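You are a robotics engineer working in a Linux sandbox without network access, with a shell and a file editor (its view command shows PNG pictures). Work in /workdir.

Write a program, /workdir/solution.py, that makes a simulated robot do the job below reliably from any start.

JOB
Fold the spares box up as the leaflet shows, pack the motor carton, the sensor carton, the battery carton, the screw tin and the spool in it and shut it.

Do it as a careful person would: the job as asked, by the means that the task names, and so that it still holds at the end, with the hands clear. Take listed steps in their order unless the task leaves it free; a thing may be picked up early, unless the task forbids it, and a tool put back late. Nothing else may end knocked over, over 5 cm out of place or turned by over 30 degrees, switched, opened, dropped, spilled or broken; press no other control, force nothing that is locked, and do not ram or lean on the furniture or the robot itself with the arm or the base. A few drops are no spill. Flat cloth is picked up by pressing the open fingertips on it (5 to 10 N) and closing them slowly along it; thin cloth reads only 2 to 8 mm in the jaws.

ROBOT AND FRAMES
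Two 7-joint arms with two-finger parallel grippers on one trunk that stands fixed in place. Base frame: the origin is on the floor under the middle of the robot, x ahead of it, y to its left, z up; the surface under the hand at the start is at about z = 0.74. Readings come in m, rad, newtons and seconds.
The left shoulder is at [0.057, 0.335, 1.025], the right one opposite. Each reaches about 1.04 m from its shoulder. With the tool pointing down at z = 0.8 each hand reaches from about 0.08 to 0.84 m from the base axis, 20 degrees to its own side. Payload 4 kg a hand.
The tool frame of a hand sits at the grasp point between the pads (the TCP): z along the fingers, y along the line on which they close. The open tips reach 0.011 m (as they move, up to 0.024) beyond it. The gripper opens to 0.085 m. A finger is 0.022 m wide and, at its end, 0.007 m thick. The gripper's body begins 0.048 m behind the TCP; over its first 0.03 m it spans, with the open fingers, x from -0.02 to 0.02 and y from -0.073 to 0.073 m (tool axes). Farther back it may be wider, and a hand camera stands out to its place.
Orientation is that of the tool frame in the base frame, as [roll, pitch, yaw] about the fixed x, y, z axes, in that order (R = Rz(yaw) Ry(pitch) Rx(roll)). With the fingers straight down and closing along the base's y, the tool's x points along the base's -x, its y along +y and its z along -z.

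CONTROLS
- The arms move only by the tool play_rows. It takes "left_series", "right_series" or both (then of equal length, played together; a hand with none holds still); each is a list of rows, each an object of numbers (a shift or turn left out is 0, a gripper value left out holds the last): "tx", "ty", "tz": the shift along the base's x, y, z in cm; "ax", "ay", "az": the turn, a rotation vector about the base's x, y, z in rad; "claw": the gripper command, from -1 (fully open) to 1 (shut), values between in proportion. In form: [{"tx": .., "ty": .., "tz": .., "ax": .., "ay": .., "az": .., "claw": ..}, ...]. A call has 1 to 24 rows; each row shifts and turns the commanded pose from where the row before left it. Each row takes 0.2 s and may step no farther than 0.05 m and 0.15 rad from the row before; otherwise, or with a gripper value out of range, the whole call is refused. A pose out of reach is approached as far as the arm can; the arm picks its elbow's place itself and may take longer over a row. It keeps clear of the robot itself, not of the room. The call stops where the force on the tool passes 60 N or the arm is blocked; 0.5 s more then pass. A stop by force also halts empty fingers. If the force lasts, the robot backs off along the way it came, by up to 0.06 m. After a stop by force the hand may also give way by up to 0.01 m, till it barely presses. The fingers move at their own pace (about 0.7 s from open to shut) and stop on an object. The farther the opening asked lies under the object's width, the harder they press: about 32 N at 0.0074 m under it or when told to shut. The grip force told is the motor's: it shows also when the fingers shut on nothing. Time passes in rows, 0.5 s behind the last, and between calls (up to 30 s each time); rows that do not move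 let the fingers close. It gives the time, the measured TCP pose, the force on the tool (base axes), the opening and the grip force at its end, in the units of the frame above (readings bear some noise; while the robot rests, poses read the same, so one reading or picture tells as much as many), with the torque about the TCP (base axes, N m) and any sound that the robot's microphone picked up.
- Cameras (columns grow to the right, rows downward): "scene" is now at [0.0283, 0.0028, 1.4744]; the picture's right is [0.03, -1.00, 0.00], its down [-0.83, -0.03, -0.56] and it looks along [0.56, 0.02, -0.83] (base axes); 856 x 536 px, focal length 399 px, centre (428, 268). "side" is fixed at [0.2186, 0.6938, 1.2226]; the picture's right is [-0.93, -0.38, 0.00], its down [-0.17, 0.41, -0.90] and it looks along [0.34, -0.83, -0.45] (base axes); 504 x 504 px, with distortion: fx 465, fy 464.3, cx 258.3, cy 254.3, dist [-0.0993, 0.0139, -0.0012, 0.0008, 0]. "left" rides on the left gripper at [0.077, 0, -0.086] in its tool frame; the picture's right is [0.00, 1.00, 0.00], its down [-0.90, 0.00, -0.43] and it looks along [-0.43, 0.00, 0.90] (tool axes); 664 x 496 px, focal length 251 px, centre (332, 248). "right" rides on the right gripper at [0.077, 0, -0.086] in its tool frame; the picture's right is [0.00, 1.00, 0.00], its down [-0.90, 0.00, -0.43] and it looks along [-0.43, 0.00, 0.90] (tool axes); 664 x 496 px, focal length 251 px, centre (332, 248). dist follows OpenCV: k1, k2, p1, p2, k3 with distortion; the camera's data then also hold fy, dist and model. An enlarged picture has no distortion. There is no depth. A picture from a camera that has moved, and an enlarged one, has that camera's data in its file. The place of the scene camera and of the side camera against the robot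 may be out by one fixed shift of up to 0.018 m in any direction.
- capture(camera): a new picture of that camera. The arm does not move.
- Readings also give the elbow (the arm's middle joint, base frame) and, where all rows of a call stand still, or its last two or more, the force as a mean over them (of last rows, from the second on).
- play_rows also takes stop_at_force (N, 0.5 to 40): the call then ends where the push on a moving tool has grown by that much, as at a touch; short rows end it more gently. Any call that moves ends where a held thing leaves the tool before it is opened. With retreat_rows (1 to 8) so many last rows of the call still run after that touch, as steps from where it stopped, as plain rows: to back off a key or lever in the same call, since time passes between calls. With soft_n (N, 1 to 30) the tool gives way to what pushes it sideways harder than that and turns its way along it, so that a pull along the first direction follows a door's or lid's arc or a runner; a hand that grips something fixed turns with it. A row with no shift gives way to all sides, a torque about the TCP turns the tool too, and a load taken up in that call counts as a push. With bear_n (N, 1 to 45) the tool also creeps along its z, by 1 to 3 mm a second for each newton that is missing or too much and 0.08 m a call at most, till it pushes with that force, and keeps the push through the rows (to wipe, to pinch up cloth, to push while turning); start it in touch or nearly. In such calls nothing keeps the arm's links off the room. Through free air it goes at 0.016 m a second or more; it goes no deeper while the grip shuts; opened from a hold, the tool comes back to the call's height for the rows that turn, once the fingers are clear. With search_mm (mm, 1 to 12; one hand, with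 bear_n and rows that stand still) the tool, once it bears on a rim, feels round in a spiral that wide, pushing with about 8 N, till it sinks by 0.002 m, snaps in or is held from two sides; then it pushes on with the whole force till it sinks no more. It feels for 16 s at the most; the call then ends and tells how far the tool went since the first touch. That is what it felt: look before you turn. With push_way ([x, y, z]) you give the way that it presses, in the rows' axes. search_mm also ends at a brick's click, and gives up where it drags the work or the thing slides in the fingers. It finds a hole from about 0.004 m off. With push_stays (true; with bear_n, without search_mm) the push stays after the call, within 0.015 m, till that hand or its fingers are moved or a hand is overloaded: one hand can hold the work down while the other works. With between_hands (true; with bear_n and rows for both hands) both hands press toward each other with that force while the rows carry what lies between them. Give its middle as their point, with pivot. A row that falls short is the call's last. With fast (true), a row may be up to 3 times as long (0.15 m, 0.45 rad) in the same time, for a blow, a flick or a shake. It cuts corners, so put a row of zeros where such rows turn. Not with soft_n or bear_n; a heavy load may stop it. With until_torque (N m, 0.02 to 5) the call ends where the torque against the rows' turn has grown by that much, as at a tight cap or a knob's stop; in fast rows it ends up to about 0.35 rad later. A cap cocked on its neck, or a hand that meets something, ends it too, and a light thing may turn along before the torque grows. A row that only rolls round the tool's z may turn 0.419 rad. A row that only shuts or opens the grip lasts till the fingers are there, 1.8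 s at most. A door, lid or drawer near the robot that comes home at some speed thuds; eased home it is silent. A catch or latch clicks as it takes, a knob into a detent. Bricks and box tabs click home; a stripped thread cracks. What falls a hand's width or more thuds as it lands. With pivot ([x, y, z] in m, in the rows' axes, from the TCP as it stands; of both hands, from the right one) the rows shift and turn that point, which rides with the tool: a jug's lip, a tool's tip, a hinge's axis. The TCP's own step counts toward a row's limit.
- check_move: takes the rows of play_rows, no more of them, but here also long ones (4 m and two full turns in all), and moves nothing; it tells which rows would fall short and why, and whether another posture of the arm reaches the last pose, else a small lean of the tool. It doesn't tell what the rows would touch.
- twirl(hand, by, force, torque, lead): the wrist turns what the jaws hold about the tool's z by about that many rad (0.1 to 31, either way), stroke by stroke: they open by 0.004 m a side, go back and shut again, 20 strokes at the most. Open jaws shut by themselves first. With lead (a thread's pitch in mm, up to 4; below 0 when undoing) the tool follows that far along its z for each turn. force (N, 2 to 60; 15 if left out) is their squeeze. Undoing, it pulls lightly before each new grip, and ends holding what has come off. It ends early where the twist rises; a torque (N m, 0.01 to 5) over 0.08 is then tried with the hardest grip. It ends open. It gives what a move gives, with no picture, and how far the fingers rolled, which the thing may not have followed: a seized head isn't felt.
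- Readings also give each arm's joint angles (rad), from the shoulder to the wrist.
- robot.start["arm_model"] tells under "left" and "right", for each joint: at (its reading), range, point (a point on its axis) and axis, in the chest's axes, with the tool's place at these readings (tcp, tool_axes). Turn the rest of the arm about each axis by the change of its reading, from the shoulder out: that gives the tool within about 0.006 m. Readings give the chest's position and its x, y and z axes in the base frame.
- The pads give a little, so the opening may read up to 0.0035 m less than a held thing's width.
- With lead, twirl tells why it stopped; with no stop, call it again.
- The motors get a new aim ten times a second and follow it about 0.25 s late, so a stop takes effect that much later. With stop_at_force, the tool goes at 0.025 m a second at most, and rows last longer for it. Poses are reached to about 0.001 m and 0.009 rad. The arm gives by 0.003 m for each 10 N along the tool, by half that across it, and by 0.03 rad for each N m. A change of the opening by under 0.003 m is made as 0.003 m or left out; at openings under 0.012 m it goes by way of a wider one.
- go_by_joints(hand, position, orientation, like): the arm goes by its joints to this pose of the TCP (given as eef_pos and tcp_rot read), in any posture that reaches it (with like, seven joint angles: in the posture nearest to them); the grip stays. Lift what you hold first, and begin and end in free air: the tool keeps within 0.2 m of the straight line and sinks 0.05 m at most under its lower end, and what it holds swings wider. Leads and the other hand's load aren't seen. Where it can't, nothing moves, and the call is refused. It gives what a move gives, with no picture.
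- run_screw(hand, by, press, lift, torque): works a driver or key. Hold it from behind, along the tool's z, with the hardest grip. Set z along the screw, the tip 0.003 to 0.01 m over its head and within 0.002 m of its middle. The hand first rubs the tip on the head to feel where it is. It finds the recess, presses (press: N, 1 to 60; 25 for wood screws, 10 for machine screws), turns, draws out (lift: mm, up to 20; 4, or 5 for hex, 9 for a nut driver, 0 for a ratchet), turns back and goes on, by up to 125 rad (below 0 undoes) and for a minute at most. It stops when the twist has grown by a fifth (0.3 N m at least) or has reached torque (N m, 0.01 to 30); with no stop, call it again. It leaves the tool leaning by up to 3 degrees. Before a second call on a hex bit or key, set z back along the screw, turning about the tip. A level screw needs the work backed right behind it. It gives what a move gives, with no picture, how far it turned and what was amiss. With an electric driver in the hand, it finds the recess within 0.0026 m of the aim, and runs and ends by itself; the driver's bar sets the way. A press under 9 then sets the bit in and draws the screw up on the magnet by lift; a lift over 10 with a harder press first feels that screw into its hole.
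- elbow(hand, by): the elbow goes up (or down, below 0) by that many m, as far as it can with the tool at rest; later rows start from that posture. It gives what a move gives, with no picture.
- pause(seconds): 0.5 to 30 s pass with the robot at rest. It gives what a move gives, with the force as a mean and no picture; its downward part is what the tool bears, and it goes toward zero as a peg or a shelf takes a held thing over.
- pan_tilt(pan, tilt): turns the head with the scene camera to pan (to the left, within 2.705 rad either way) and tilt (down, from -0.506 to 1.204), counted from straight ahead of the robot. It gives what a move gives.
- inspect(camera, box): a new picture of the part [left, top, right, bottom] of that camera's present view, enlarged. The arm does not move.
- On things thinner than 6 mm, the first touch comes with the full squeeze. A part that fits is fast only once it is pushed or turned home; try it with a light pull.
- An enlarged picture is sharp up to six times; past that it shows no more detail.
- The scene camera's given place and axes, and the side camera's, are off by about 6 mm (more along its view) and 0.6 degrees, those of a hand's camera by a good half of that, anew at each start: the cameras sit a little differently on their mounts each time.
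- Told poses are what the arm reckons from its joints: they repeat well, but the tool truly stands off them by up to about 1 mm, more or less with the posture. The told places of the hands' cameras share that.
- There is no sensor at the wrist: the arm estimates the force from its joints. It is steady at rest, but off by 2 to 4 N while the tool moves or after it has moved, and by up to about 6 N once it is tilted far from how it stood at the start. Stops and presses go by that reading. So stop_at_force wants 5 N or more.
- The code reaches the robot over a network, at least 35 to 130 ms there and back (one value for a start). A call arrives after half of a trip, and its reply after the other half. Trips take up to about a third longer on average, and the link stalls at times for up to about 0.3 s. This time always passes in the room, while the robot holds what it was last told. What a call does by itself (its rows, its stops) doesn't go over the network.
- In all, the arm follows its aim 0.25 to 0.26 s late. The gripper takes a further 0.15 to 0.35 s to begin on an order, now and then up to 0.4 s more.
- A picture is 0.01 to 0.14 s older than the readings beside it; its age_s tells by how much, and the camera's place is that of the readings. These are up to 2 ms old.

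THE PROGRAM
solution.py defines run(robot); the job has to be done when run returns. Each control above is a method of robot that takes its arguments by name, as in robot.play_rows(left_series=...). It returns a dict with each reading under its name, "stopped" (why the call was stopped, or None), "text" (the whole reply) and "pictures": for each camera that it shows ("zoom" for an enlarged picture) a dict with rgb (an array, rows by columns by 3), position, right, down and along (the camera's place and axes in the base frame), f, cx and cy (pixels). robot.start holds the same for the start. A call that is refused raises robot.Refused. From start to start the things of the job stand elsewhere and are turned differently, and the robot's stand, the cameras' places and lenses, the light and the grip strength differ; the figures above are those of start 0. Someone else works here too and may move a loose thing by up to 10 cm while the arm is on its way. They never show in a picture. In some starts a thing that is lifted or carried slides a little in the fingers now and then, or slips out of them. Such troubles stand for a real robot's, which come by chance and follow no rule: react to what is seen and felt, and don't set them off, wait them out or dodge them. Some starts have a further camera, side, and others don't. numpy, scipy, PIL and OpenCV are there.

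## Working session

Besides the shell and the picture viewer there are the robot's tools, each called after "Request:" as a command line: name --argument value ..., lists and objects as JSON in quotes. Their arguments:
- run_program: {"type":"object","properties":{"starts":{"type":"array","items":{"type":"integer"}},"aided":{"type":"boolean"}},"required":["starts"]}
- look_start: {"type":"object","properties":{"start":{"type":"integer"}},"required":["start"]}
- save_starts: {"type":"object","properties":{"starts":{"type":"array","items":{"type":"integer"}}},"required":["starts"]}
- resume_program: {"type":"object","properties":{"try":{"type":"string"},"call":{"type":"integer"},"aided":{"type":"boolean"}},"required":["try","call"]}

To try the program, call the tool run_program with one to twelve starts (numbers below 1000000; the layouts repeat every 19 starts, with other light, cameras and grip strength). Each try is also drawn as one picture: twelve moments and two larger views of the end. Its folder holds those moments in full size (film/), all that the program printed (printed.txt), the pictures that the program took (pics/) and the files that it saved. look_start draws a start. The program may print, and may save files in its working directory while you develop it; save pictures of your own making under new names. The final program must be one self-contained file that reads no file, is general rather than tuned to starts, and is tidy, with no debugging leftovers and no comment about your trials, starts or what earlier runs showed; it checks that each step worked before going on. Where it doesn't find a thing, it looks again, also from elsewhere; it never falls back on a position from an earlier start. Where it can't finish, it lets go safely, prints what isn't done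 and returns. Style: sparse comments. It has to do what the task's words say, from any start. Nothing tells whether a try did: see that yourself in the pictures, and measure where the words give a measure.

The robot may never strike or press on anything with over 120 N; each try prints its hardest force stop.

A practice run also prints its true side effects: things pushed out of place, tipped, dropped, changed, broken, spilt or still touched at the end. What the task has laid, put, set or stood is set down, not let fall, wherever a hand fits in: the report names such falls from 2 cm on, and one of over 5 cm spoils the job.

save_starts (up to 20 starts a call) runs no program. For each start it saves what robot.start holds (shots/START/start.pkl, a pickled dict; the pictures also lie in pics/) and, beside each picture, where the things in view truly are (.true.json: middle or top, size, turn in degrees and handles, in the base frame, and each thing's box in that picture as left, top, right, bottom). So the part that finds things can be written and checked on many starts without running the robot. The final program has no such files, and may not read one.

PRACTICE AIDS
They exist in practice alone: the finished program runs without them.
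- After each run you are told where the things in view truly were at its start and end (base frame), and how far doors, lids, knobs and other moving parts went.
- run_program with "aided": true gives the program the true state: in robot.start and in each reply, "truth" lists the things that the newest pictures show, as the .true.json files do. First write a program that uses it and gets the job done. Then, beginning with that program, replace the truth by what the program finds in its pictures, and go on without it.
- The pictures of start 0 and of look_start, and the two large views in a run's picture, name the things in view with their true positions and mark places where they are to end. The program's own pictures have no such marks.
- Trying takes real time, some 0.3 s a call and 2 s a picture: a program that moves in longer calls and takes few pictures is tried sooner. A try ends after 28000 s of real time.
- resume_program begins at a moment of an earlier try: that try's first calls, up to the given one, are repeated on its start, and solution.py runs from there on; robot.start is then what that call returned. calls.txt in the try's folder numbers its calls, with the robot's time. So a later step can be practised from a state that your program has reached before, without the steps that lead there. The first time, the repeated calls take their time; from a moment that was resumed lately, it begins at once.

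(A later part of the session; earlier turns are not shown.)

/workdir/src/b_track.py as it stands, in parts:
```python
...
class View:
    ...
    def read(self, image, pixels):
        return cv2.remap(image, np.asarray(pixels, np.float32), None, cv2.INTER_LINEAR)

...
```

```bash
cd /workdir; cat src/b_track.py; cat dev/tv.py; cat dev/t2.py
```

```text
# ---------------------------------------------------------------- seeing the box

class View:
    """A picture. 'links' are capsules around the arms, which hide what lies behind them."""

    def __init__(self, camera, picture, links=()):
        self.camera, self.links = camera, links
        self.rgb = np.asarray(picture['rgb'], np.float32)
        self.told_place = np.array(picture['position']) * 1000 - TABLE
        self.told_axes = np.array([picture['right'], picture['down'], picture['along']]).T
        self.f, self.centre = picture['f'], np.array([picture['cx'], picture['cy']]) - .5
        self.size = np.array(self.rgb.shape[1::-1])
        soft = cv2.GaussianBlur(self.rgb, (0, 0), .7)
        self.level = np.minimum(soft[..., 1], soft[..., 2])
        self.teal = self.level - soft[..., 0] - np.maximum(0, abs(soft[..., 1] - soft[..., 2]) - .2 * self.level)
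        self.mount({})

    def mount(self, state):
        error = np.array([state.get((self.camera, i), 0.) for i in range(6)])
        self.place = self.told_place + self.told_axes @ error[:3]
        self.axes = self.told_axes @ turn(error[3:])
        return self

    def project(self, points):
        q = (np.asarray(points, float) - self.place) @ self.axes
        return self.centre + self.f * q[..., :2] / np.maximum(q[..., 2:], 1)

    def rays(self, pixels):
        q = (np.asarray(pixels, float) - self.centre) / self.f
        return unit(np.concatenate([q, np.ones_like(q[..., :1])], -1) @ self.axes.T)

    def ground(self, pixels, height=0):
        rays = self.rays(pixels)
        return self.place + rays * ((height - self.place[2]) / rays[..., 2:])

    def read(self, image, pixels):
        return cv2.remap(image, np.asarray(pixels, np.float32), None, cv2.INTER_LINEAR)

    def shows(self, points):
        shape, points = np.shape(points)[:-1], np.reshape(points, (-1, 3))
        pixels = self.project(points)
        seen = ((pixels > 3) & (pixels < self.size - 4)).all(-1)
        rays, depth = unit(points - self.place), norm(points - self.place)
        for a, b, radius in self.links:
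            for ball in np.linspace(a, b, int(norm(b - a) / radius * 1.5) + 2) - self.place:
                along = np.clip(rays @ ball, 0, depth)
                seen &= ball @ ball - 2 * along * (rays @ ball) + along ** 2 > radius ** 2
        return seen.reshape(shape)


class Edges:
    """The borders of teal faces that a view should show, if the box is in the given state."""

    def __init__(self, view, state, names=PANELS):
        self.view = view.mount(state)
        frames = panel_frames(state)
        face = {n: CARD * np.sign((view.place - o) @ a[:, 2] - CARD) for n, (a, o) in frames.items()}
        self.names = list(names)
        self.owner = np.concatenate([[i] * len(PANELS[n].rim) for i, n in enumerate(self.names)])
        rim = np.concatenate([PANELS[n].rim for n in self.names])
        lift = np.array([face[n] for n in self.names])[self.owner, None] * Z
        self.flat = rim[:, :3] + lift
        points = self.place(frames, self.flat)
        self.pixels = view.project(points)
        along = view.project(self.place(frames, self.flat + np.cross(Z, rim[:, 3:6]))) - self.pixels
        across = unit(along @ [[0, -1], [1, 0]])
        inward = view.project(self.place(frames, self.flat - 10 * rim[:, 3:6])) - self.pixels
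        breadth = (inward * across).sum(1)
        self.normals = -across * np.sign(breadth)[:, None]
        cut = ((view.project(self.place(frames, self.flat - 2 * lift)) - self.pixels) * self.normals).sum(1)

        def first_face(pixels):
            rays, nearest = view.rays(pixels), np.full(len(pixels), np.inf)
            for n, (axes, origin) in frames.items():
                eye, way = (view.place - origin) @ axes, rays @ axes
                t = (CARD + face[n] - eye[2]) / (way[:, 2] + 1e-12)
                hit = (t > 0) & (PANELS[n].outside(eye + t[:, None] * way) < .4)
                nearest = np.where(hit, np.minimum(nearest, t), nearest)
            return nearest

        depth = norm(points - view.place)
        visible = (first_face(self.pixels) > depth - 1.5) & (abs(breadth) > 1.5) & view.shows(points)
        bare = np.isinf(first_face(self.pixels + 1.2 * self.normals))
        bare &= np.isinf(first_face(self.pixels + 3 * self.normals))
        keep = visible & (bare | ((rim[:, 6] > 0) & (cut > 1.2)))
        self.weight = np.where(rim[keep, 6] > 0, 1, .4)
        self.owner, self.flat = self.owner[keep], self.flat[keep]
        self.pixels, self.normals = self.pixels[keep], self.normals[keep]

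    def place(self, frames, flat):
        axes, origins = (np.array([frames[n][i] for n in self.names])[self.owner] for i in (0, 1))
        return np.einsum('nij,nj->ni', axes, flat) + origins

    def search(self, span):
        """How far out, in pixels, the teal really ends at each border point, and whether it does."""
        if not len(self.pixels):
            return np.zeros(0), np.zeros(0, bool)
        steps = np.arange(-span - 2, span + 2.1, .5)
        line = self.pixels[:, None] + steps[:, None] * self.normals[:, None]
        sideways = (self.normals @ [[0, -1], [1, 0]])[:, None]
        teal = np.mean([self.view.read(self.view.teal, line + k * sideways) for k in (-1.2, 0, 1.2)], 0)
        inside, level = teal[:, :-8], self.view.read(self.view.level, line)[:, :-8]
        drop = (inside - teal[:, 8:]) / np.maximum(inside, 12)
        valid = (inside > .22 * level + 4) & (drop > .35)
        slope = (teal[:, 2:-6] - teal[:, 6:-2]) / np.maximum(inside, teal.max(1, keepdims=True) / 2 + 6)
        steps, rows = steps[4:-4], np.arange(len(teal))
        peak = np.zeros_like(valid)
        peak[:, 1:-1] = (slope[:, 1:-1] >= slope[:, :-2]) & (slope[:, 1:-1] > slope[:, 2:])
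        best = np.argmax((valid & peak) * np.minimum(slope, .5) * np.exp(-(steps / span) ** 2), 1)
        found = (valid & peak)[rows, best]
        best = np.clip(best, 1, len(steps) - 2)
        a, b, c = (slope[rows, best + k] for k in (-1, 0, 1))
        return steps[best] + .25 * np.clip((a - c) / np.minimum(a - 2 * b + c, -1e-6), -1, 1), found

    def support(self, span=3):
        offset, found = self.search(span)
        return self.weight * found * np.exp(-(offset / span * 1.3) ** 2)


def fit(views, state, spread, spans=(9, 6, 4, 3, 2)):
    """Moves the entries of the state that are named in 'spread' till the box's borders match the views."""
    keys, sigma = list(spread), np.array(list(spread.values()), float)
    start = np.array([state.get(k, 0.) for k in keys])
    value = start.copy()

    def full(v):
        return {**state, **dict(zip(keys, v))}

    for span in spans:
        edges = [Edges(view, full(value)) for view in views]
        offset, found = (np.concatenate(part) for part in zip(*(e.search(span) for e in edges)))
        weight = found * np.concatenate([e.weight for e in edges])

        def error(v):
            s = full(v)
            frames = panel_frames(s)
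            return np.concatenate([((e.view.mount(s).project(e.place(frames, e.flat)) - e.pixels) * e.normals).sum(1)
                                   for e in edges]) - offset

        base = error(value)
        slopes = np.array([(error(value + .01 * step) - base) * 100 for step in np.eye(len(keys))]).T
        change = np.zeros(len(keys))
        for scale in np.geomspace(span, span / 5, 6):
            w = .3 * weight / (1 + ((base + slopes @ change) / scale) ** 2) ** 2
            change = np.linalg.solve((slopes.T * w) @ slopes + np.diag(sigma ** -2),
                                     (start - value) / sigma ** 2 - slopes.T @ (w * base))
        value = value + change
    return full(value)


def agreement(views, state, names=PANELS):
    support = np.concatenate([Edges(view, state, names).support() for view in views])
    return support.sum() / (len(support) + 5)


def with_children(names):
    names = list(names)
    for n, p in PANELS.items():
        if p.parent in names and n not in names:
            names.append(n)
    return names


def scan(views, state, options):
    """The likeliest of several changes to the state."""
    names = PANELS if set(options[0]) & set(POSE) else with_children(options[0])

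    def score(option):
        edges = [Edges(view, {**state, **option}, names) for view in views]
        return sum((e.support(4) - .3 * e.weight).sum() for e in edges)

    return {**state, **max(options, key=score)}


GRID_STEP = 2.5
GRID = np.stack(np.meshgrid(np.arange(120, 950, GRID_STEP), np.arange(-620, 620, GRID_STEP), [0.], indexing='ij'),
                -1)[:, :, 0]


def find_blank(view):
    pixels = view.project(GRID)
    teal = view.read(view.teal, pixels) > .22 * view.read(view.level, pixels) + 4
    _, labels, stats, _ = cv2.connectedComponentsWithStats(teal.astype(np.uint8))
    if len(stats) < 2 or stats[1:, 4].max() * GRID_STEP ** 2 < 60000:
        return None
    points = GRID[labels == 1 + np.argmax(stats[1:, 4])][::7]
    model = GRID[::2, ::2] - 500 * X
    middle = model[blank_distance(dict(x=0, y=0, yaw=0), model) < 0].mean(0)[1]
    options = []
    for yaw in range(0, 360, 2):
        x, y, _ = points.mean(0) - turn(Z * yaw) @ Y * middle
        options.append(dict(x=x, y=y, yaw=yaw))
    best = min(options, key=lambda s: np.clip(blank_distance(s, points), 0, 10).sum())
    return {**dict.fromkeys(CREASES, 0.), **best}


def calibrate(views, state):
    """The flat blank, seen from several sides, tells its own place and how each camera sits on its mount."""
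    spread = dict.fromkeys(POSE, 30)
    for camera in CAMERAS:
        for i in range(6):
            spread[camera, i] = ((12, .7) if camera == 'scene' else (4, .5))[i // 3]
    for view in views:
        if view.camera == 'scene':
            own = {k: s for k, s in spread.items() if k[0] == 'scene'}
            state = fit([v for v in views if v.camera != 'scene'], state, dict.fromkeys(POSE, 30), (22, 14, 9))
            state = fit([view], state, own, (36, 24, 14, 9))
            break
    return fit(views, state, spread, (12, 9, 6, 4, 3, 2))


import pickle,glob,sys,time
exec(''.join(open(f).read() for f in sorted(glob.glob('/workdir/src/[a-c]_*.py'))))
np.set_printoptions(suppress=True,precision=2,linewidth=200)
def draw(view,state,k=1):
    e=Edges(view,state); off,found=e.search(3); im=cv2.resize(view.rgb.astype(np.uint8),None,fx=k,fy=k,interpolation=cv2.INTER_CUBIC)
    for p,o,f in zip(e.pixels,off,found):
        q=((p+.5)*k-.5).round().astype(int); cv2.circle(im,tuple(map(int,q)),1,(255,255,0) if f and abs(o)<1 else (255,0,0),-1)
    return im
exec(open('/workdir/dev/tv.py').read())
import json
for s in range(19):
    T={}
    for f in glob.glob(f'shots/{s}/pics/*.true.json'):
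        for t in json.load(open(f))['things']: T[t['name']]=t
    b=T['spares box']; c=np.array(b['centre'])
    print(s,b['size'],T['spares box inside']['size'],{n[11:]:int(round(norm((np.array(t['pivot'])-c)[:2])*1000)) for n,t in T.items() if 'pivot' in t and n[11:] in('lid','lid flap','wall top','front wall')},[T[n]['size'] for n in('motor carton','spool') if n in T])
s=12
D=pickle.load(open(f'runs/036_start{s}/data.pkl','rb')); V=[View(P['name'],P) for P in D['views']]; st=pickle.load(open(f'runs/036_start{s}/st.pkl','rb'))
cv2.imwrite('pics/m.png',draw(V[7],st,2)[...,::-1])
```

```bash
cd /workdir; cat dev/lib1.py dev/lib2.py
```

```text
import numpy as np, time, pickle
from PIL import Image
from scipy.spatial.transform import Rotation as Rot
np.set_printoptions(suppress=True, precision=1, linewidth=200)
X,Y,Z=np.eye(3)
rad=np.radians
def unit(v):
    v=np.asarray(v,float); return v/np.linalg.norm(v)
def rv(v): return Rot.from_rotvec(v).as_matrix()
def tip(claw):
    w=42.5*(1-claw)/2
    return w, 11+np.sqrt(57.15**2-(w-4.9)**2)-43.04-.9*(1-w/42.5)
class Bot:
    "box frame in mm: x toward the robot, y toward the lid; hand F is on the front wall's side, L on the lid's"
    def __init__(s,robot):
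        s.r=robot; s.last=robot.start; s.truth={}; s.cams={}; s.note(robot.start)
        s.cmd={h:s.pose(h) for h in('left','right')}; s.n=0
        s.locate()
    def locate(s):
        b=s.truth['spares box']; s.c=np.array([*b['centre'][:2],.74]); M=rv(Z*rad(b['yaw']))
        s.mir=M[0,0]>0
        if s.mir: M=M*[-1,1,1]
        s.M=M; s.h=dict(F='right',L='left') if s.mir else dict(F='left',L='right')
    def note(s,r):
        if 'left_eef_pos' in r: s.last=r
        if r.get('truth'): s.fresh={t['name'] for t in r['truth']}
        for t in r.get('truth',[]) or []: s.truth[t['name']]=t
        return r
    def pose(s,h):
        return np.array(s.last[h+'_eef_pos'],float),Rot.from_euler('xyz',s.last[h+'_tcp_rot']).as_matrix()
    def W(s,p): return s.c+s.M@np.array(p,float)/1000
    def P(s,p,z,cam,off=(0,0,24),claw=None):
        "pose with tool point at p; z along fingers, cam = rough tool x; off = (tool x, box-frame vector giving side of y or 0, tool z)"
        z=unit(s.M@np.array(z,float)); x=s.M@np.array(cam,float); x=unit(x-(x@z)*z); y=np.cross(z,x)
        R=np.c_[x,y,z]; oy=off[1]
        if np.ndim(oy): oy=np.linalg.norm(oy)*np.sign((s.M@oy)@y)
        q=s.W(p)-R@np.array([off[0],oy,off[2]])/1000
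        return (q,R) if claw is None else (q,R,claw)
    def at(s,H,off=(0,0,24)):
        p,R=s.pose(s.h[H]); oy=off[1]
        if np.ndim(oy): oy=np.linalg.norm(oy)*np.sign((s.M@oy)@R[:,1])
        return s.M.T@(p+R@np.array([off[0],oy,off[2]])/1000-s.c)*1000
    def rel(s,H,d,claw=None):
        p,R=s.cmd[s.h[H]]; q=p+s.M@np.array(d,float)/1000
        return (q,R) if claw is None else (q,R,claw)
    def force(s,H): return s.M.T@s.last[s.h[H]+'_force']
    def rows(s,h,way,step,turn):
        p,R=s.cmd[h]; out=[]
        for w in way:
            q,S=w[0],w[1]
            d=q-p; a=Rot.from_matrix(S@R.T).as_rotvec()
            n=max(1,int(np.ceil(max(np.linalg.norm(d)/step,np.linalg.norm(a)/turn))))
            for i in range(n):
                row=dict(tx=100*d[0]/n,ty=100*d[1]/n,tz=100*d[2]/n,ax=a[0]/n,ay=a[1]/n,az=a[2]/n)
                if len(w)>2: row['claw']=w[2]
                out.append({k:float(v) for k,v in row.items()})
            p,R=q,S
        s.cmd[h]=(p,R)
        return out
    def go(s,F=None,L=None,step=.04,turn=.14,**kw):
        ser={s.h[H]:s.rows(s.h[H],w,step,turn) for H,w in(('F',F),('L',L)) if w}
        n=max(map(len,ser.values()))
        for v in ser.values(): v+= [{'tx':0.}]*(n-len(v))
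        bad=False
        for i in range(0,n,24):
            r=s.note(s.r.play_rows(**{h+'_series':v[i:i+24] for h,v in ser.items()},**kw)); s.n+=1
            extra=[l for l in r['text'].split('\n') if not l.startswith(('t:','left_','right_','chest','head pan','left joints','right joints')) and 'as much as was asked' not in l]
            if extra: print('  !!',s.n,extra)
            if r['stopped'] or any('short' in l for l in extra): bad=True; break
        if bad or 'bear_n' in kw or 'soft_n' in kw:
            for h in ser: s.cmd[h]=s.pose(h)
        return r
    def hold(s,H,p,z,cam,n=30,pre=(0,0,0),claw=1):
        s.go(**{H:[s.P(np.add(p,[0,0,60]),z,cam,claw=claw),s.P(np.add(p,[0,0,10]),z,cam)]})
        s.go(**{H:[s.P(np.add(p,[0,0,-8]),z,cam)]},stop_at_force=6)
        s.go(**{H:[s.rel(H,0*Z)]*4},bear_n=n,push_stays=True,push_way=[0,0,-1])
        if np.any(pre): s.go(**{H:[s.rel(H,pre)]*3},bear_n=n,push_stays=True,push_way=[0,0,-1])
    def free(s,H,up=60):
        s.cmd[s.h[H]]=s.pose(s.h[H]); s.go(**{H:[s.rel(H,Z*up)]}); s.cmd[s.h[H]]=s.pose(s.h[H])
    def angles(s):
        return ' '.join('%s%s=%.0f'%('' if n in s.fresh else '~',''.join(w[0] for w in n[11:].split()) if n[11:]!='lid' else 'lid',t['now']) for n,t in s.truth.items() if 'now' in t and abs(t['now'])>.6)
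    def rep(s,tag,H='F',off=(0,0,24)):
        b=s.truth['spares box']
        print(s.n,tag,s.at(H,off).round().astype(int),'F',s.force(H).round().astype(int),s.angles(),(s.M.T@(b['centre']-s.c)*1000).round().astype(int)[:2],b['yaw'])
    def snap(s,name,cam='side',at=(0,0,20),size=.15):
        if at is None: r=s.note(s.r.capture(camera=cam)); P=r['pictures'][cam]
        else:
            if cam not in s.cams: s.cams[cam]=s.r.start['pictures'].get(cam) or s.r.capture(camera=cam)['pictures'][cam]; s.n+=cam not in s.r.start['pictures']
            c=s.cams[cam]; d=s.W(at)-c['position']; z=d@c['along']
            u=c['cx']+c['f']*(d@c['right'])/z; v=c['cy']+c['f']*(d@c['down'])/z; k=c['f']*size/z
            r=s.note(s.r.inspect(camera=cam,box=[int(u-k),int(v-k*.7),int(u+k),int(v+k*.7)])); P=r['pictures']['zoom']
        s.n+=1
        Image.fromarray(P['rgb']).save(name+'.png')
def lean(u,deg): return -Z*np.cos(rad(deg))-unit(u)*np.sin(rad(deg))
def claw(w): return float(1-2*w/85.2)
def reach(w): return 11+np.sqrt(57.15**2-(w/2-4.9)**2)-43.04-.9*(1-w/85)
def tilt(z):
    a=np.cross(-Z,z); n=np.linalg.norm(a)
    return rv(a/n*np.arctan2(n,-z[2])) if n>1e-9 else np.eye(3)
def camdir(H,z,psi):
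    s=1 if H=='F' else -1
    return tilt(unit(z))@[np.cos(rad(psi)),s*np.sin(rad(psi)),0]
class Rig(Bot):
    def psi(s,H):
        R=s.M.T@s.cmd[s.h[H]][1]; x=tilt(R[:,2]).T@R[:,0]
        return (np.degrees(np.arctan2(x[1]*(1 if H=='F' else -1),x[0]))+45)%360-45,R[:,2]
    def Q(s,H,p,z,psi,off=(0,0,24),w=None): return s.P(p,z,camdir(H,z,psi),off,None if w is None else claw(w))
    def path(s,H,goal,psi,high=130):
        p0=s.M.T@(s.cmd[s.h[H]][0]-s.c)*1000; p1=s.M.T@(goal[0]-s.c)*1000
        a0,z0=s.psi(H); z1=s.M.T@goal[1][:,2]
        a=p0+Z*max(0,high-p0[2]); b=p1+Z*max(0,high-p1[2])
        way=[s.Q(H,a,z0,a0,(0,0,0))]
        n=int(max(abs(psi-a0)/60,1))+1
        for t in np.arange(1,n+1)/n: way.append(s.Q(H,a+(b-a)*t,z0+(z1-z0)*t,a0+(psi-a0)*t,(0,0,0))+goal[2:])
        return way+[goal]
    def travel(s,H,p,z,psi,off=(0,0,24),w=None,high=130):
        return s.go(**{H:s.path(H,s.Q(H,p,z,psi,off,w),psi,high)},step=.048,turn=.148)
    def park(s,H,psi=None):
        s.cmd[s.h[H]]=s.pose(s.h[H])
        s.travel(H,[0,-220 if H=='F' else 260,230],-Z,s.psi(H)[0] if psi is None else psi)
    def press(s,H,p,z,psi,n=30,pre=(0,0,0),w=0):
        off=(0,0,reach(w))
        s.travel(H,np.add(p,Z*12),z,psi,off,w)
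        s.go(**{H:[s.Q(H,np.add(p,-Z*8),z,psi,off)]},stop_at_force=6)
        s.go(**{H:[s.rel(H,0*Z)]*4},bear_n=n,push_stays=True,push_way=[0,0,-1])
        if np.any(pre): s.go(**{H:[s.rel(H,pre)]*3},bear_n=n,push_stays=True,push_way=[0,0,-1])
    def wait(s,t): s.note(s.r.pause(seconds=t)); s.n+=1
def square(B,goal):
    B.park('F',270)
    B.press('L',[0,60,3],-Z,0,12,w=85)
    p,R=B.cmd[B.h['L']]; yaw=np.arctan2(-B.M[1,0],-B.M[0,0]); T=rv(-Z*yaw)
    q=np.array([*goal,.74])+T@(p-B.c)
    B.go(L=[(q,T@R)],step=.01,turn=.04); B.locate(); B.rep('squared','L')
    B.free('L',30)
def side(B,sg):
    u=X*sg; nose=(0,u*42.5,11); y=-35*Y
    B.press('L',[0,45,3],lean(Y,30),0,36,pre=u*6); B.locate()
    z=lean(u,3); Q=lambda p:B.Q('F',p,z,270,nose)
    B.travel('F',u*146+y+Z*10,z,270,nose,85)
    B.go(F=[Q(u*146+y-Z*5)],stop_at_force=6); z0=B.at('F',nose)[2]
    way=[Q(u*x+y+Z*(z0-1)) for x in(138,130,124)]
    for a in (5,12,20,28,36,44,52): way.append(Q(u*(89.5+35*np.cos(rad(a)))+y+Z*(z0+1+41*np.sin(rad(a)))))
    B.go(F=way); B.rep('lifted','F',nose); B.wait(2)
    B.go(F=[Q(u*150+y+Z*38)]); B.rep('free','F',nose); B.locate()
    z=lean(u,25)
    def pol(a,r=32,off=1.5):
        a=rad(a); return Q(u*(91.5+r*np.cos(a)+off*np.sin(a))+y+Z*(1.5+r*np.sin(a)-off*np.cos(a)))
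    B.go(F=[Q(u*150+y+Z*6),Q(u*135+y+Z*6)]+[pol(a) for a in np.linspace(20,150,12)],step=.012); B.wait(10); B.rep('held','F',nose)
    B.go(F=[pol(a) for a in np.linspace(140,60,6)],step=.012); B.rep('side','F',nose)
    B.free('F',70); B.free('L',20)
def ear(B,H,sg,q=45):
    u=X*sg; v=-Y if H=='F' else Y; w=32; off=(0,-u*w/2,reach(w)); B.locate()
    Q=lambda a,b:B.Q(H,u*a+v*b+Z*14,-Z,270,off)
    B.travel(H,u*122+v*108+Z*14,-Z,270,off,w)
    B.go(**{H:[Q(*k) for k in((95,108),(77,102),(69,88),(68,65),(68,q))]},step=.01); B.wait(8); B.rep('ear held',H,off)
    B.snap('ear%s%d'%(H,sg))
    B.go(**{H:[Q(68,70),Q(70,100)]},step=.01); B.rep('ear',H,off)
```

```bash
cd /workdir; for f in e8 e9 e15 e17 e18; do echo "=== $f"; cat dev/$f.py; done
```

```text
=== e8
def run(robot):
    B=Rig(robot); B.cmd['left']=B.pose('left')
    u=-Y; nose=(0,u*42.5,11)
    Q=lambda s,h,lam:B.Q('F',u*s+Z*h,lean(u,lam),0,nose)
    B.go(F=[Q(190,40,45),Q(190,7,45)])
    for k in ((165,7,45),(150,7,45),(138,8,45),(128,9,45),(120,11,45)):
        B.go(F=[Q(*k)],step=.007); B.rep('under','F',nose)
    B.snap('a',at=(0,-100,30),size=.12)
    def pol(a,lam,r=40,off=1.5):
        a=rad(a); return Q(76.7+r*np.cos(a)+off*np.sin(a),1.5+r*np.sin(a)-off*np.cos(a),lam)
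    for k in((25,42),(40,36),(55,30),(70,25),(85,22),(95,20)):
        B.go(F=[pol(*k)],step=.007); B.rep('up','F',nose)
        if k[0]==55: B.snap('b',at=(0,-80,40),size=.12)
    B.snap('c',at=(0,-80,40),size=.12)
=== e9
def run(robot):
    B=Rig(robot); B.cmd['left']=B.pose('left')
    u=-Y; nose=(0,u*42.5,11)
    Q=lambda s,h,lam:B.Q('F',u*s+Z*h,lean(u,lam),0,nose)
    B.wait(6)
    B.go(F=[Q(95,40,20),Q(115,35,20),Q(135,40,20),Q(145,110,25)],step=.015); B.rep('free','F',nose)
    def K(s,h,w,lam): return B.Q('F',u*s+Z*h,lean(u,lam),0,(0,-u*w/2,reach(w)),w)
    B.go(F=[K(100,135,60,25),K(150,125,60,25),K(150,76,60,25)])
    for k in ((115,77,60,25),(90,81,60,25),(66,80,60,25),(48,69,60,25),(40,51,58,25),(41,41,45,22),(48,29,34,17),(56,22,24,10),(62,19,16,4),(68,17,9,0),(68,17,0,0)):
        B.go(F=[K(*k)]*2,step=.007); B.rep('over','F',(0,-u*k[2]/2,reach(k[2]))); print('   w',B.last['left_width'],B.last['left_finger_force'])
        if k[0] in(48,62): B.snap('c%d'%k[1],at=(0,-80,40),size=.12)
    B.wait(3)
    B.go(F=[B.rel('F',0*Z,claw(40))]*4); B.rep('open')
    B.free('F',70); B.rep('end')
    B.snap('d',at=(0,-80,40),size=.12)
=== e15
def fine(B,tag=''): print(B.n,tag,' '.join('%s=%.1f'%(n[11:],t['now']) for n,t in B.truth.items() if 'now' in t and n in B.fresh and abs(t['now'])>5 and 'ear' not in n),'w',B.last['left_width'],'F',B.at('F'),B.force('F'),'L',B.at('L'),B.force('L'))
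def run(robot):
    B=Rig(robot)
    B.free('L',40)
    z=lean(Y,45); corner=(0,-Y*7,24)
    B.go(L=[B.Q('L',[-66,10,45],z,0,corner),B.Q('L',[-66,-58,22],z,0,corner)])
    B.go(L=[B.Q('L',[-66,-58,0],z,0,corner)],stop_at_force=6)
    B.go(L=[B.rel('L',0*Z)]*4,bear_n=25,push_stays=True,push_way=[0,0,-1]); fine(B,'held')
    B.go(F=[B.rel('F',0*Z,claw(45))]*4); fine(B,'open')
    B.free('F',60); fine(B,'up')
    B.go(F=[B.rel('F',0*Z,1)]*4)
    B.snap('a',at=(0,-80,40),size=.12)
    for h in(60,52,48,44,40,36,32):
        B.go(F=[B.Q('F',[10,-72,h],-Z,0)]*2,step=.007); fine(B,'press')
    B.cmd['right']=B.pose('right')
    B.go(L=[B.rel('L',Z*2)]*2); fine(B,'lift')
    for i in range(6):
        B.go(L=[B.rel('L',-Y*4)]*2); fine(B,'push')
    B.snap('b',at=(0,-80,40),size=.12)
    B.go(L=[B.rel('L',Y*30+Z*10)]*2); fine(B,'L off')
    B.free('F',60); fine(B,'F off')
    B.snap('c',at=(0,-80,40),size=.12)
=== e17
def fine(B,tag=''): print(B.n,tag,' '.join('%s=%.1f'%(n[11:],t['now']) for n,t in B.truth.items() if 'now' in t and n in B.fresh and abs(t['now'])>5 and 'ear' not in n and 'side' not in n),'w',B.last['left_width'],B.last['left_finger_force'],'F',B.at('F'),B.force('F'))
def run(robot):
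    B=Rig(robot); B.wait(5); fine(B)
    B.go(F=[B.rel('F',Z*40)]); fine(B,'off'); B.go(F=[B.rel('F',X*10,claw(50))]*3); B.cmd['left']=B.pose('left')
    K=lambda s,h,w:B.Q('F',[20,-s,h],-Z,0,(0,0,reach(w)),w)
    B.go(F=[K(66,65,50),K(66,16,50)]); fine(B,'down')
    for s,w in((67,36),(69,28),(71,20),(72,16),(73,12),(73.2,0)):
        B.go(F=[K(s,16,w)]*3); fine(B,'shut')
    for h in(12,8,4,0):
        B.go(F=[K(73.2,h,0)]*2); fine(B,'drag')
    B.go(F=[K(73.2,14,30)]*3); fine(B,'open')
    B.snap('b',at=(0,-80,40),size=.12)
=== e18
def fine(B,tag=''): print(B.n,tag,' '.join('%s=%.1f'%(n[11:],t['now']) for n,t in B.truth.items() if 'now' in t and n in B.fresh and abs(t['now'])>5 and 'ear' not in n and 'side' not in n),'w',B.last['left_width'],B.last['left_finger_force'],'F',B.at('F'),B.force('F'))
def run(robot):
    B=Rig(robot); print(list(robot.start))
    B.go(F=[B.rel('F',Z*70)]); fine(B,'off')
    B.go(L=[B.rel('L',Z*14+X*4),B.rel('L',Z*30+X*30+Y*10),B.rel('L',Z*100+X*30+Y*10)]); fine(B,'L off')
    B.go(F=[B.Q('F',[20,-72,70],-Z,0,w=0)]*3)
    for h in(52,48,44,40,36,32):
        r=B.go(F=[B.Q('F',[20,-72,h],-Z,0)]*2,step=.007); fine(B,'press')
    print(r['text'][-300:],list(r))
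    B.go(F=[B.rel('F',Z*70)]); fine(B,'off')
    B.park('F',0); B.park('L',0); fine(B)
    B.snap('b',at=(0,-80,40),size=.12); B.snap('c','scene',at=(0,-40,20),size=.14)
```

```bash
cd /workdir; for f in e19 e26 e27; do echo "=== $f"; cat dev/$f.py; done; cat dev/t1.py; ls runs; cat runs/035_start3/printed.txt
```

```text
=== e19
def flat(B,H,root,u,n,psi,top,hold=10,push=14):
    root=np.array(root,float); nose=(0,u*42.5,11)
    z=lean(u,3); Q=lambda s,h:B.Q(H,root+u*s+Z*h,z,psi,nose)
    B.travel(H,root+u*(n+7)+Z*10,z,psi,nose,85)
    B.go(**{H:[Q(n+7,-5)]},stop_at_force=6); z0=B.at(H,nose)[2]
    way=[Q(s,z0-1) for s in(n-1,n-push/2-1,n-push-1)]
    for a in (5,12,20,28,36,44,52): way.append(Q(-2+(n-push+1)*np.cos(rad(a)),z0+1+(n-7)*np.sin(rad(a))))
    B.go(**{H:way}); B.rep('lifted',H,nose); B.wait(2)
    B.go(**{H:[Q(n+10,n-10)]}); B.rep('free',H,nose); B.locate()
    z=lean(u,20)
    def pol(a,r=.7*n,off=1.5):
        a=rad(a); return Q(r*np.cos(a)+off*np.sin(a),1.5+r*np.sin(a)-off*np.cos(a))
    B.go(**{H:[Q(n+10,5),Q(n-4,5)]+[pol(a) for a in np.linspace(20,top,13)]},step=.012); B.wait(hold); B.rep('held',H,nose)
    B.go(**{H:[pol(a) for a in np.linspace(140,60,6)]},step=.012); B.rep('rest',H,nose)
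    B.free(H,70)
def run(robot):
    B=Rig(robot)
    B.press('F',[-20,140,3],lean(-Y,35),0,36,pre=Y*6); B.locate()
    flat(B,'L',[20,267.7,0],Y,39.3,0,170,push=11)
    B.free('F',20); B.park('L',270)
    for sg in(1,-1):
        B.press('F',[0,148,3],lean(-Y,30),0,36,pre=X*sg*5); B.locate()
        flat(B,'L',[sg*87.1,222,0],X*sg,40,270,150,push=11)
        B.free('F',20)
    B.park('F',0); B.park('L',0); B.rep('end')
    B.snap('b',at=(0,120,30),size=.2); B.snap('c','scene',at=(0,100,20),size=.22)
=== e26
def flat(B,H,root,u,n,psi,top,hold=10,push=14):
    root=np.array(root,float); nose=(0,u*42.5,11)
    z=lean(u,3); Q=lambda s,h:B.Q(H,root+u*s+Z*h,z,psi,nose)
    B.travel(H,root+u*(n+7)+Z*10,z,psi,nose,85)
    B.go(**{H:[Q(n+7,-5)]},stop_at_force=6); z0=B.at(H,nose)[2]
    way=[Q(s,z0-1) for s in(n-1,n-push/2-1,n-push-1)]
    for a in (5,12,20,28,36,44,52): way.append(Q(-2+(n-push+1)*np.cos(rad(a)),z0+1+(n-7)*np.sin(rad(a))))
    B.go(**{H:way}); B.wait(2)
    B.go(**{H:[Q(n+10,n-10)]}); B.locate()
    z=lean(u,20)
    def pol(a,r=.7*n,off=1.5):
        a=rad(a); return Q(r*np.cos(a)+off*np.sin(a),1.5+r*np.sin(a)-off*np.cos(a))
    B.go(**{H:[Q(n+10,5),Q(n-4,5)]+[pol(a) for a in np.linspace(20,top,13)]},step=.012); B.wait(hold); B.rep('held',H,nose)
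    B.go(**{H:[pol(a) for a in np.linspace(min(140,top),45,6)]},step=.012); B.rep('rest',H,nose)
    B.free(H,70)
def back(a,r,off=1.5):
    a=rad(a); return 76.7+r*np.cos(a)+off*np.sin(a),1.5+r*np.sin(a)-off*np.cos(a)
def raise_back(B):
    nose=(0,Y*42.5,11); Q=lambda s,h,lam:B.Q('L',[0,s,h],lean(Y,lam),0,nose)
    B.travel('L',[0,285,120],lean(Y,45),0,nose,85,high=170)
    B.go(L=[Q(280,22,45),Q(252,22,45)]); B.rep('under','L',nose)
    for a,r,lam in((14,170,45),(25,168,45),(40,166,45),(55,164,42),(70,160,38),(85,155,33),(95,150,30)):
        B.go(L=[Q(*back(a,r),lam)],step=.015)
    B.wait(10); B.snap('b',at=(0,80,80),size=.2)
    B.go(L=[Q(*back(a,r),lam) for a,r,lam in((80,158,35),(65,164,40),(50,168,45),(42,172,45),(40,215,45))],step=.02); B.rep('rest','L',nose)
def lidp(l,d,off=1.5):
    l=rad(l); return 76.7-d*np.sin(l)+off*np.cos(l),49.5+d*np.cos(l)+off*np.sin(l)
def crease_back(B):
    B.press('F',[25,-15,3],lean(-Y,25),0,30); B.locate()
    def G(b,l,w=None,out=0):
        T=rv(X*rad(b+l)); z=T@unit(lean(Y,30)-X*.1)
        p=np.array([0,*back(b,48,0)])+T@[-86,90,11]
        return B.Q('L',p-z*out,z,270,w=w)
    g=G(0,0,30,70); B.go(L=B.path('L',g,270),step=.048,turn=.148)
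    B.go(L=[G(0,0)]); B.go(L=[G(0,0,0)]); B.rep('pinched','L')
    for b,l in((10,0),(20,-2),(35,-4),(50,-6),(62,-8)):
        B.go(L=[G(b,l)],step=.012,turn=.08)
    B.wait(7); B.snap('a',at=(0,80,80),size=.2)
    B.go(L=[G(50,-4),G(40,-2),G(33,0)],step=.015,turn=.1); B.rep('down','L')
    B.go(L=[G(33,0,30)]); B.go(L=[G(33,0,30,70)]); B.rep('out','L')
def fork(l,d,lam=None,w=85):
    s,h=lidp(l,d,4.5)
    if lam is None: lam=min(55,np.degrees(np.arccos((78.5-s)/88.5)))
    return s,h,lam,w
def shut(B):
    B.locate()
    front=(-11,0,11); A=lambda y,h,lam:B.Q('F',[0,y,h],lean(-Y,lam),270,front)
    B.travel('F',[0,-90,38],lean(-Y,35),270,front,85); B.go(F=[A(-78.5,38,35)],step=.007)
    T=lambda s,h,lam,w=0:B.Q('L',[0,s,h],lean(Y,lam),0,(0,-Y*(w/2+3.5),reach(w)),w)
    B.travel('L',[0,*back(35,215,20)],lean(Y,55),0,(0,0,24),0,high=220)
    B.go(L=[T(*back(35,170,15),55)]); B.rep('under','L')
    B.go(L=[T(*back(a,r,4.5),55) for a,r in((50,168),(62,163),(75,155),(85,145),(95,135))],step=.015); B.rep('up','L')
    B.go(L=[T(*fork(15,80,55,w)) for w in np.linspace(0,85,12)],step=.015); B.rep('open','L')
    for l,d in((28,75),(40,72),(50,72),(60,74),(70,76)):
        B.go(L=[T(*fork(l,d))],step=.007,turn=.06); B.rep('shut','L')
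    B.snap('c',at=(0,0,50),size=.16)
    B.go(F=[A(-100,40,30),A(-105,72,25),A(-85,72,25)],step=.015); B.rep('at','F',front)
    for y,h in((-77,69),(-70,66),(-64,64)):
        B.go(F=[A(y,h,22)],step=.004); B.rep('tuck','F',front)
    B.snap('d',at=(0,0,50),size=.16)
    for l,d in((74,77),(78,78),(82,80)):
        B.go(L=[T(*fork(l,d))]*2,step=.004,turn=.04); B.rep('lower','L')
    B.go(F=[A(-75,66,22),A(-100,66,25)],step=.01)
    for l,d in((86,81),(90,82),(92,82)):
        B.go(L=[T(*fork(l,d))]*2,step=.004,turn=.04); B.rep('lower','L')
    B.wait(8)
    B.go(L=[B.rel('L',Z*10+Y*3)],step=.004); B.rep('ease','L')
    B.free('L',70); B.rep('off'); B.park('F'); B.park('L'); B.wait(20); B.rep('end')
    B.snap('e',at=(0,0,40),size=.16)
def run(robot):
    B=Rig(robot); B.angles=lambda:' '.join('%s=%.0f'%(''.join(w[0] for w in n[11:].split()),t['now']) for n,t in B.truth.items() if 'now' in t and n in B.fresh and ('lid' in n or 'back w' in n) and 'wing' not in n)
    B.press('F',[-20,140,3],lean(-Y,35),0,36,pre=Y*6); B.locate()
    flat(B,'L',[20,267.7,0],Y,39.3,0,105,push=11)
    B.free('F',20); B.park('L',270)
    for sg in(1,-1):
        B.press('F',[0,148,3],lean(-Y,30),0,36,pre=X*sg*5); B.locate()
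        flat(B,'L',[sg*87.1,222,0],X*sg,40,270,172,push=11)
        B.free('F',20)
    crease_back(B)
    raise_back(B)
    B.free('F',20); B.park('F',270); B.free('L',100); B.park('L',0); B.rep('parked')
    shut(B)
=== e27
def run(robot):
    B=Rig(robot); D=dict(views=[],truth=dict(B.truth),model=robot.start['arm_model'])
    def grab(cam,box=None):
        r=B.note(robot.inspect(camera=cam,box=box) if box else robot.capture(camera=cam)); P=dict(r['pictures']['zoom' if box else cam]); P['name']=cam
        P['last']={k:v for k,v in B.last.items() if k not in('pictures','truth','text')}; D['views'].append(P); return P
    c0,M0=B.c.copy(),B.M.copy()
    B.c=np.array([.4,0,.74]); B.M=np.diag([-1.,1 if B.mir else -1,1])
    B.go(F=B.path('F',B.Q('F',[0,-330,230],-Z,0),0),L=B.path('L',B.Q('L',[0,330,230],-Z,0),0))
    B.note(robot.pan_tilt(pan=0,tilt=1.0)); P=grab('scene')
    def box(pts):
        d=np.array(pts)-P['position']; z=d@P['along']; u=P['cx']+P['f']*(d@P['right'])/z; v=P['cy']+P['f']*(d@P['down'])/z
        return [int(max(0,u.min())),int(max(0,v.min())),int(min(856,u.max())),int(min(536,v.max()))]
    grab('scene',box([c0+M0@[x,y,0] for x in(-.16,.16) for y in(-.2,.33)]))
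    names=['motor carton','sensor carton','battery carton','screw tin','spool']
    grab('scene',box([[x,y,.74] for x in(c0[0]+.08,c0[0]+.36) for y in(-.36,.33)]))
    B.c,B.M=c0,M0
    for H,y in(('F',0),('L',110)):
        for psi,h in((0,200),(135,150),(270,180)):
            B.travel(H,[0,y,h],-Z,psi); B.wait(.5); grab(B.h[H])
        B.travel(H,[30,-330 if H=='F' else 400,230],-Z,0)
    for n in names:
        if n not in B.truth: continue
        p=B.M.T@(np.array(B.truth[n]['centre'])-B.c)*1000; H='F' if (B.truth[n]['centre'][1]>0)!=B.mir else 'L'
        B.travel(H,[p[0]+20,p[1],110],-Z,0); B.wait(.5); grab(B.h[H])['item']=n
        B.travel(H,[30,-330 if H=='F' else 400,230],-Z,0)
    D['truth2']=dict(B.truth); pickle.dump(D,open('data.pkl','wb'))
    for xb in(.32,):
        B.c=np.array([xb,.08,.74]); B.M=np.diag([-1.,1 if B.mir else -1,1])
        for H,y in(('F',-35),('L',222)):
          for lam in(3,12,20):
            cmd=dict(B.cmd); way=B.path(H,B.Q(H,[150,y,0],lean(X,lam),270,(0,X*42.5,11)),270)
            r=robot.check_move(**{B.h[H]+'_series':B.rows(B.h[H],way,9,9)}); B.cmd=cmd
            print(xb,H,lam,r['text'][:150])
exec(open('/workdir/dev/tv.py').read())
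res={}
for s in (1,3,12,16):
    D=pickle.load(open(f'runs/036_start{s}/data.pkl','rb')); V=[View(P['name'],P) for P in D['views']]
    t=time.time(); st=find_blank(V[0]); b=D['truth']['spares box']
    print(s,b['centre'],b['yaw'],[round(st[k],1) for k in POSE],time.time()-t)
    vs=[V[1]]+V[3:9]; st=calibrate(vs,st)
    print('  ',[round(st[k],2) for k in POSE],time.time()-t,[round(agreement([v],st),2) for v in vs])
    for c in CAMERAS: print('   ',c,np.array([st[c,i] for i in range(6)]))
    for v in vs:
        e=Edges(v,st); off,f=e.search(4)
        P=e.place(panel_frames(st),e.flat); g=v.ground(e.pixels+off[:,None]*e.normals,3); A,o=box_frame(st)
        for i in np.where(f)[0]:
            n=e.names[e.owner[i]]; p=PANELS[n]; j=np.argmax(e.flat[i,:2]@p.normals.T-p.limits)
            res.setdefault((n.rstrip('+-'),j if n[-1] in '+-' or j!=2 else 0),[]).append((((g[i]-P[i])@A)[:2]@p.normals[j],v.camera=='scene'))
    pickle.dump(st,open(f'runs/036_start{s}/st.pkl','wb'))
for k,v in sorted(res.items()):
    v=np.array(v); print(k,len(v),'%.2f %.2f sd %.2f'%(np.median(v[v[:,1]==0,0]),np.median(v[v[:,1]==1,0]) if v[:,1].any() else 9,v[:,0].std()))
cv2.imwrite('pics/m.png',np.vstack([draw(vs[0],st)[:496,:856],np.pad(draw(vs[2],st),((0,0),(0,192),(0,0)))])[...,::-1])
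002_start0
003_start3
004_start3
005_start3
006_start3
007_start3
008_start3
009_start3
010_start3
011_start3
012_start3
013_start3
014_start3
015_start3
016_start3
017_start3
018_start3
019_start3
020_start3
021_start3
022_start11
022_start7
022_start8
023_start3
024_start3
025_start3
026_start3
027_start3
028_start3
029_start3
030_start3
031_start3
032_start3
033_start3
034_start3
035_start3
036_start1
036_start12
036_start16
036_start3
11 held [ 20 264  28] F [1 6 1] lf=99 l=0 bw=-0 [0 0] -174.0
12 rest [ 21 288  19] F [ 0  2 -1] lf=58 l=0 bw=-0 [0 0] -174.0
27 held [ 59 223   9] F [2 2 4] lf=58 l=0 bw=-0 [0 0] -173.0
28 rest [108 222  20] F [ 0  1 -1] lf=58 l=0 bw=-0 [0 0] -173.0
41 held [-60 222  10] F [-2  2  4] lf=57 l=0 bw=-0 [0 0] -174.0
42 rest [-109  222   21] F [1 1 0] lf=57 l=0 bw=-0 [0 0] -174.0
50 pinched [-85 216  12] F [-1  3 -3] lf=57 l=0 [0 0] -174.0
59 down [-84 187  85] F [3 3 2] lf=57 l=2 [ 0 -1] -175.0
61 out [-79 184 155] F [ 0  1 -2] bw=23 [ 0 -1] -175.0
64 under [  0 252  19] F [0 3 1] lf=72 l=-0 [ 0 -2] -175.0
74 rest [  0 242 136] F [0 1 0] lf=58 l=0 [ 0 -2] -175.0
79 parked [   0 -221  229] F [ 1  0 -1] lf=58 l=0 [ 2 -3] -175.0
83 under [  1 227  83] F [0 1 0] lf=58 l=0 [0 0] -175.0
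84 up [  1  72 133] F [ 1  1 -1] lf=58 l=6 bw=90 [ 0 -1] -175.0
85 open [ 1 76 83] F [2 3 1] l=10 bw=90 [0 0] -175.0
86 shut [ 1 63 73] F [1 2 2] l=23 bw=90 [ 0 -1] -175.0
87 shut [ 1 50 62] F [1 4 1] l=35 bw=90 [ 0 -1] -175.0
88 shut [ 0 43 55] F [0 5 2] l=45 bw=90 [ 0 -1] -175.0
89 shut [ 1 40 49] F [1 4 0] lf=58 l=56 bw=90 [ 0 -1] -175.0
90 shut [ 1 37 42] F [1 3 2] lf=58 l=67 bw=90 [ 0 -1] -175.0
92 at [ -1 -86  71] F [2 0 0] lf=58 l=67 bw=90 [ 0 -1] -175.0
93 tuck [  0 -79  67] F [ 2 -6 -1] lf=69 l=65 bw=90 [ 0 -1] -175.0
94 tuck [ -1 -72  64] F [ 2 -5 -1] lf=80 l=65 bw=90 [ 0 -1] -175.0
95 tuck [ -1 -66  62] F [ 0 -6 -1] lf=89 l=65 bw=89 [ 0 -1] -175.0
97 lower [ 0 35 46] F [ 5  4 10] lf=89 l=65 bw=90 [ 0 -1] -175.0
98 lower [ 0 35 47] F [ 4  7 14] lf=89 l=66 bw=90 [ 0 -1] -175.0
99 lower [ 0 35 34] F [-1  4  2] lf=95 l=80 bw=89 [0 1] -175.0
101 lower [ 0 34 31] F [1 1 2] lf=91 l=86 bw=87 [  0 -10] -175.0
102 lower [ 1 35 27] F [0 3 3] lf=89 l=90 bw=87 [  0 -10] -175.0
103 lower [ 1 34 24] F [1 1 2] lf=87 l=93 bw=87 [  0 -10] -175.0
105 ease [ 1 38 33] F [ 1  2 -1] lf=87 l=93 bw=87 [  0 -10] -175.0
106 off [   0 -105   48] F [0 2 0] lf=87 l=93 bw=87 [  0 -10] -175.0
109 end [   0 -220  230] F [ 2  0 -1] lf=87 [  0 -10] -175.0
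```

View /workdir/start0/pics/000_scene.png

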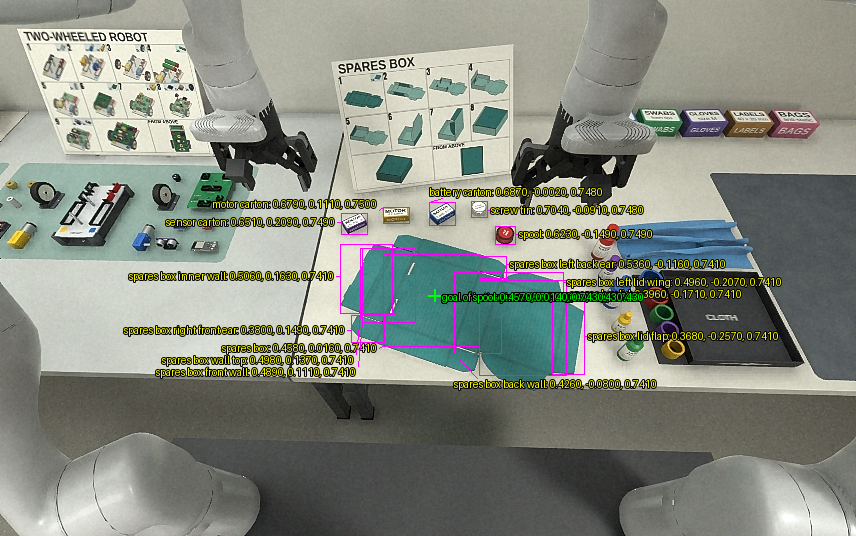

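```bash
cd /workdir; cat dev/maps.py; cat > dev/t3.py <<'EOF'
exec(open('/workdir/dev/tv.py').read())
ims=[]
for s in (1,3,12,16):
    D=pickle.load(open(f'runs/036_start{s}/data.pkl','rb'))
    ims.append(D['views'][2]['rgb'])
    print([ (v['name'],v.get('item')) for v in D['views'][9:]])
print({k:v for k,v in D['truth'].items() if k in('motor carton','screw tin','spool','spares box inside')})
print(list(D['truth']))
cv2.imwrite('pics/m.png',np.vstack([np.hstack(ims[:2]),np.hstack(ims[2:])])[...,::-1])
EOF
python3 dev/t3.py
```

```text
import pickle,numpy as np,cv2
out=[]
for s in range(19):
    P=pickle.load(open(f'shots/{s}/start.pkl','rb'))['pictures']['scene']
    xs=np.arange(.95,.15,-.0025); ys=np.arange(.55,-.55,-.0025)
    G=np.stack([*np.meshgrid(xs,ys,indexing='ij'),np.full((len(xs),len(ys)),.74)],-1)-P['position']
    z=G@P['along']; u=P['cx']+P['f']*(G@P['right'])/z; v=P['cy']+P['f']*(G@P['down'])/z
    im=cv2.remap(P['rgb'],u.astype('f'),v.astype('f'),cv2.INTER_LINEAR)
    for x in np.arange(.2,.95,.1): r=int((.95-x)/.0025); im[r,::4]=(255,0,0)
    for y in np.arange(-.4,.5,.2): c=int((.55-y)/.0025); im[::4,c]=(255,0,0)
    cv2.putText(im,str(s),(5,25),0,.9,(255,0,0),2); out.append(im)
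out.append(out[0]*0)
cv2.imwrite('pics/m.png',np.vstack([np.hstack(out[i:i+4]) for i in range(0,20,4)])[...,::-1])
[('left', 'motor carton'), ('left', 'sensor carton'), ('right', 'battery carton'), ('left', 'screw tin'), ('right', 'spool')]
[('left', 'motor carton'), ('left', 'sensor carton'), ('left', 'battery carton'), ('right', 'screw tin'), ('right', 'spool')]
[('left', 'motor carton'), ('left', 'sensor carton'), ('right', 'battery carton'), ('right', 'screw tin'), ('right', 'spool')]
[('left', 'motor carton'), ('left', 'sensor carton'), ('left', 'battery carton'), ('right', 'screw tin'), ('right', 'spool')]
{'motor carton': {'name': 'motor carton', 'centre': [0.607, 0.109, 0.75], 'size': [0.062, 0.028, 0.02], 'yaw': 59.0, 'tilt': 0, 'foot_top_z': [0.74, 0.76]}, 'spares box inside': {'name': 'spares box inside', 'top': [0.372, -0.04, 0.743], 'size': [0.156, 0.116], 'yaw': -168.0}, 'screw tin': {'name': 'screw tin', 'centre': [0.656, -0.287, 0.748], 'size': [0.038, 0.038, 0.017], 'yaw': 70.0, 'tilt': 0, 'foot_top_z': [0.74, 0.757]}, 'spool': {'name': 'spool', 'centre': [0.611, -0.13, 0.749], 'size': [0.042, 0.042, 0.018], 'yaw': 148.0, 'tilt': 0, 'foot_top_z': [0.74, 0.758]}}
['spares box', 'motor carton', 'spares box inside', 'sensor carton', 'battery carton', 'screw tin', 'spool', 'spares box left lid wing', 'spares box left back ear', 'spares box left front ear', 'spares box lid', 'spares box back wall', 'spares box lid flap', 'contact cleaner bottle', 'spares box left side', 'glue remover bottle']
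```

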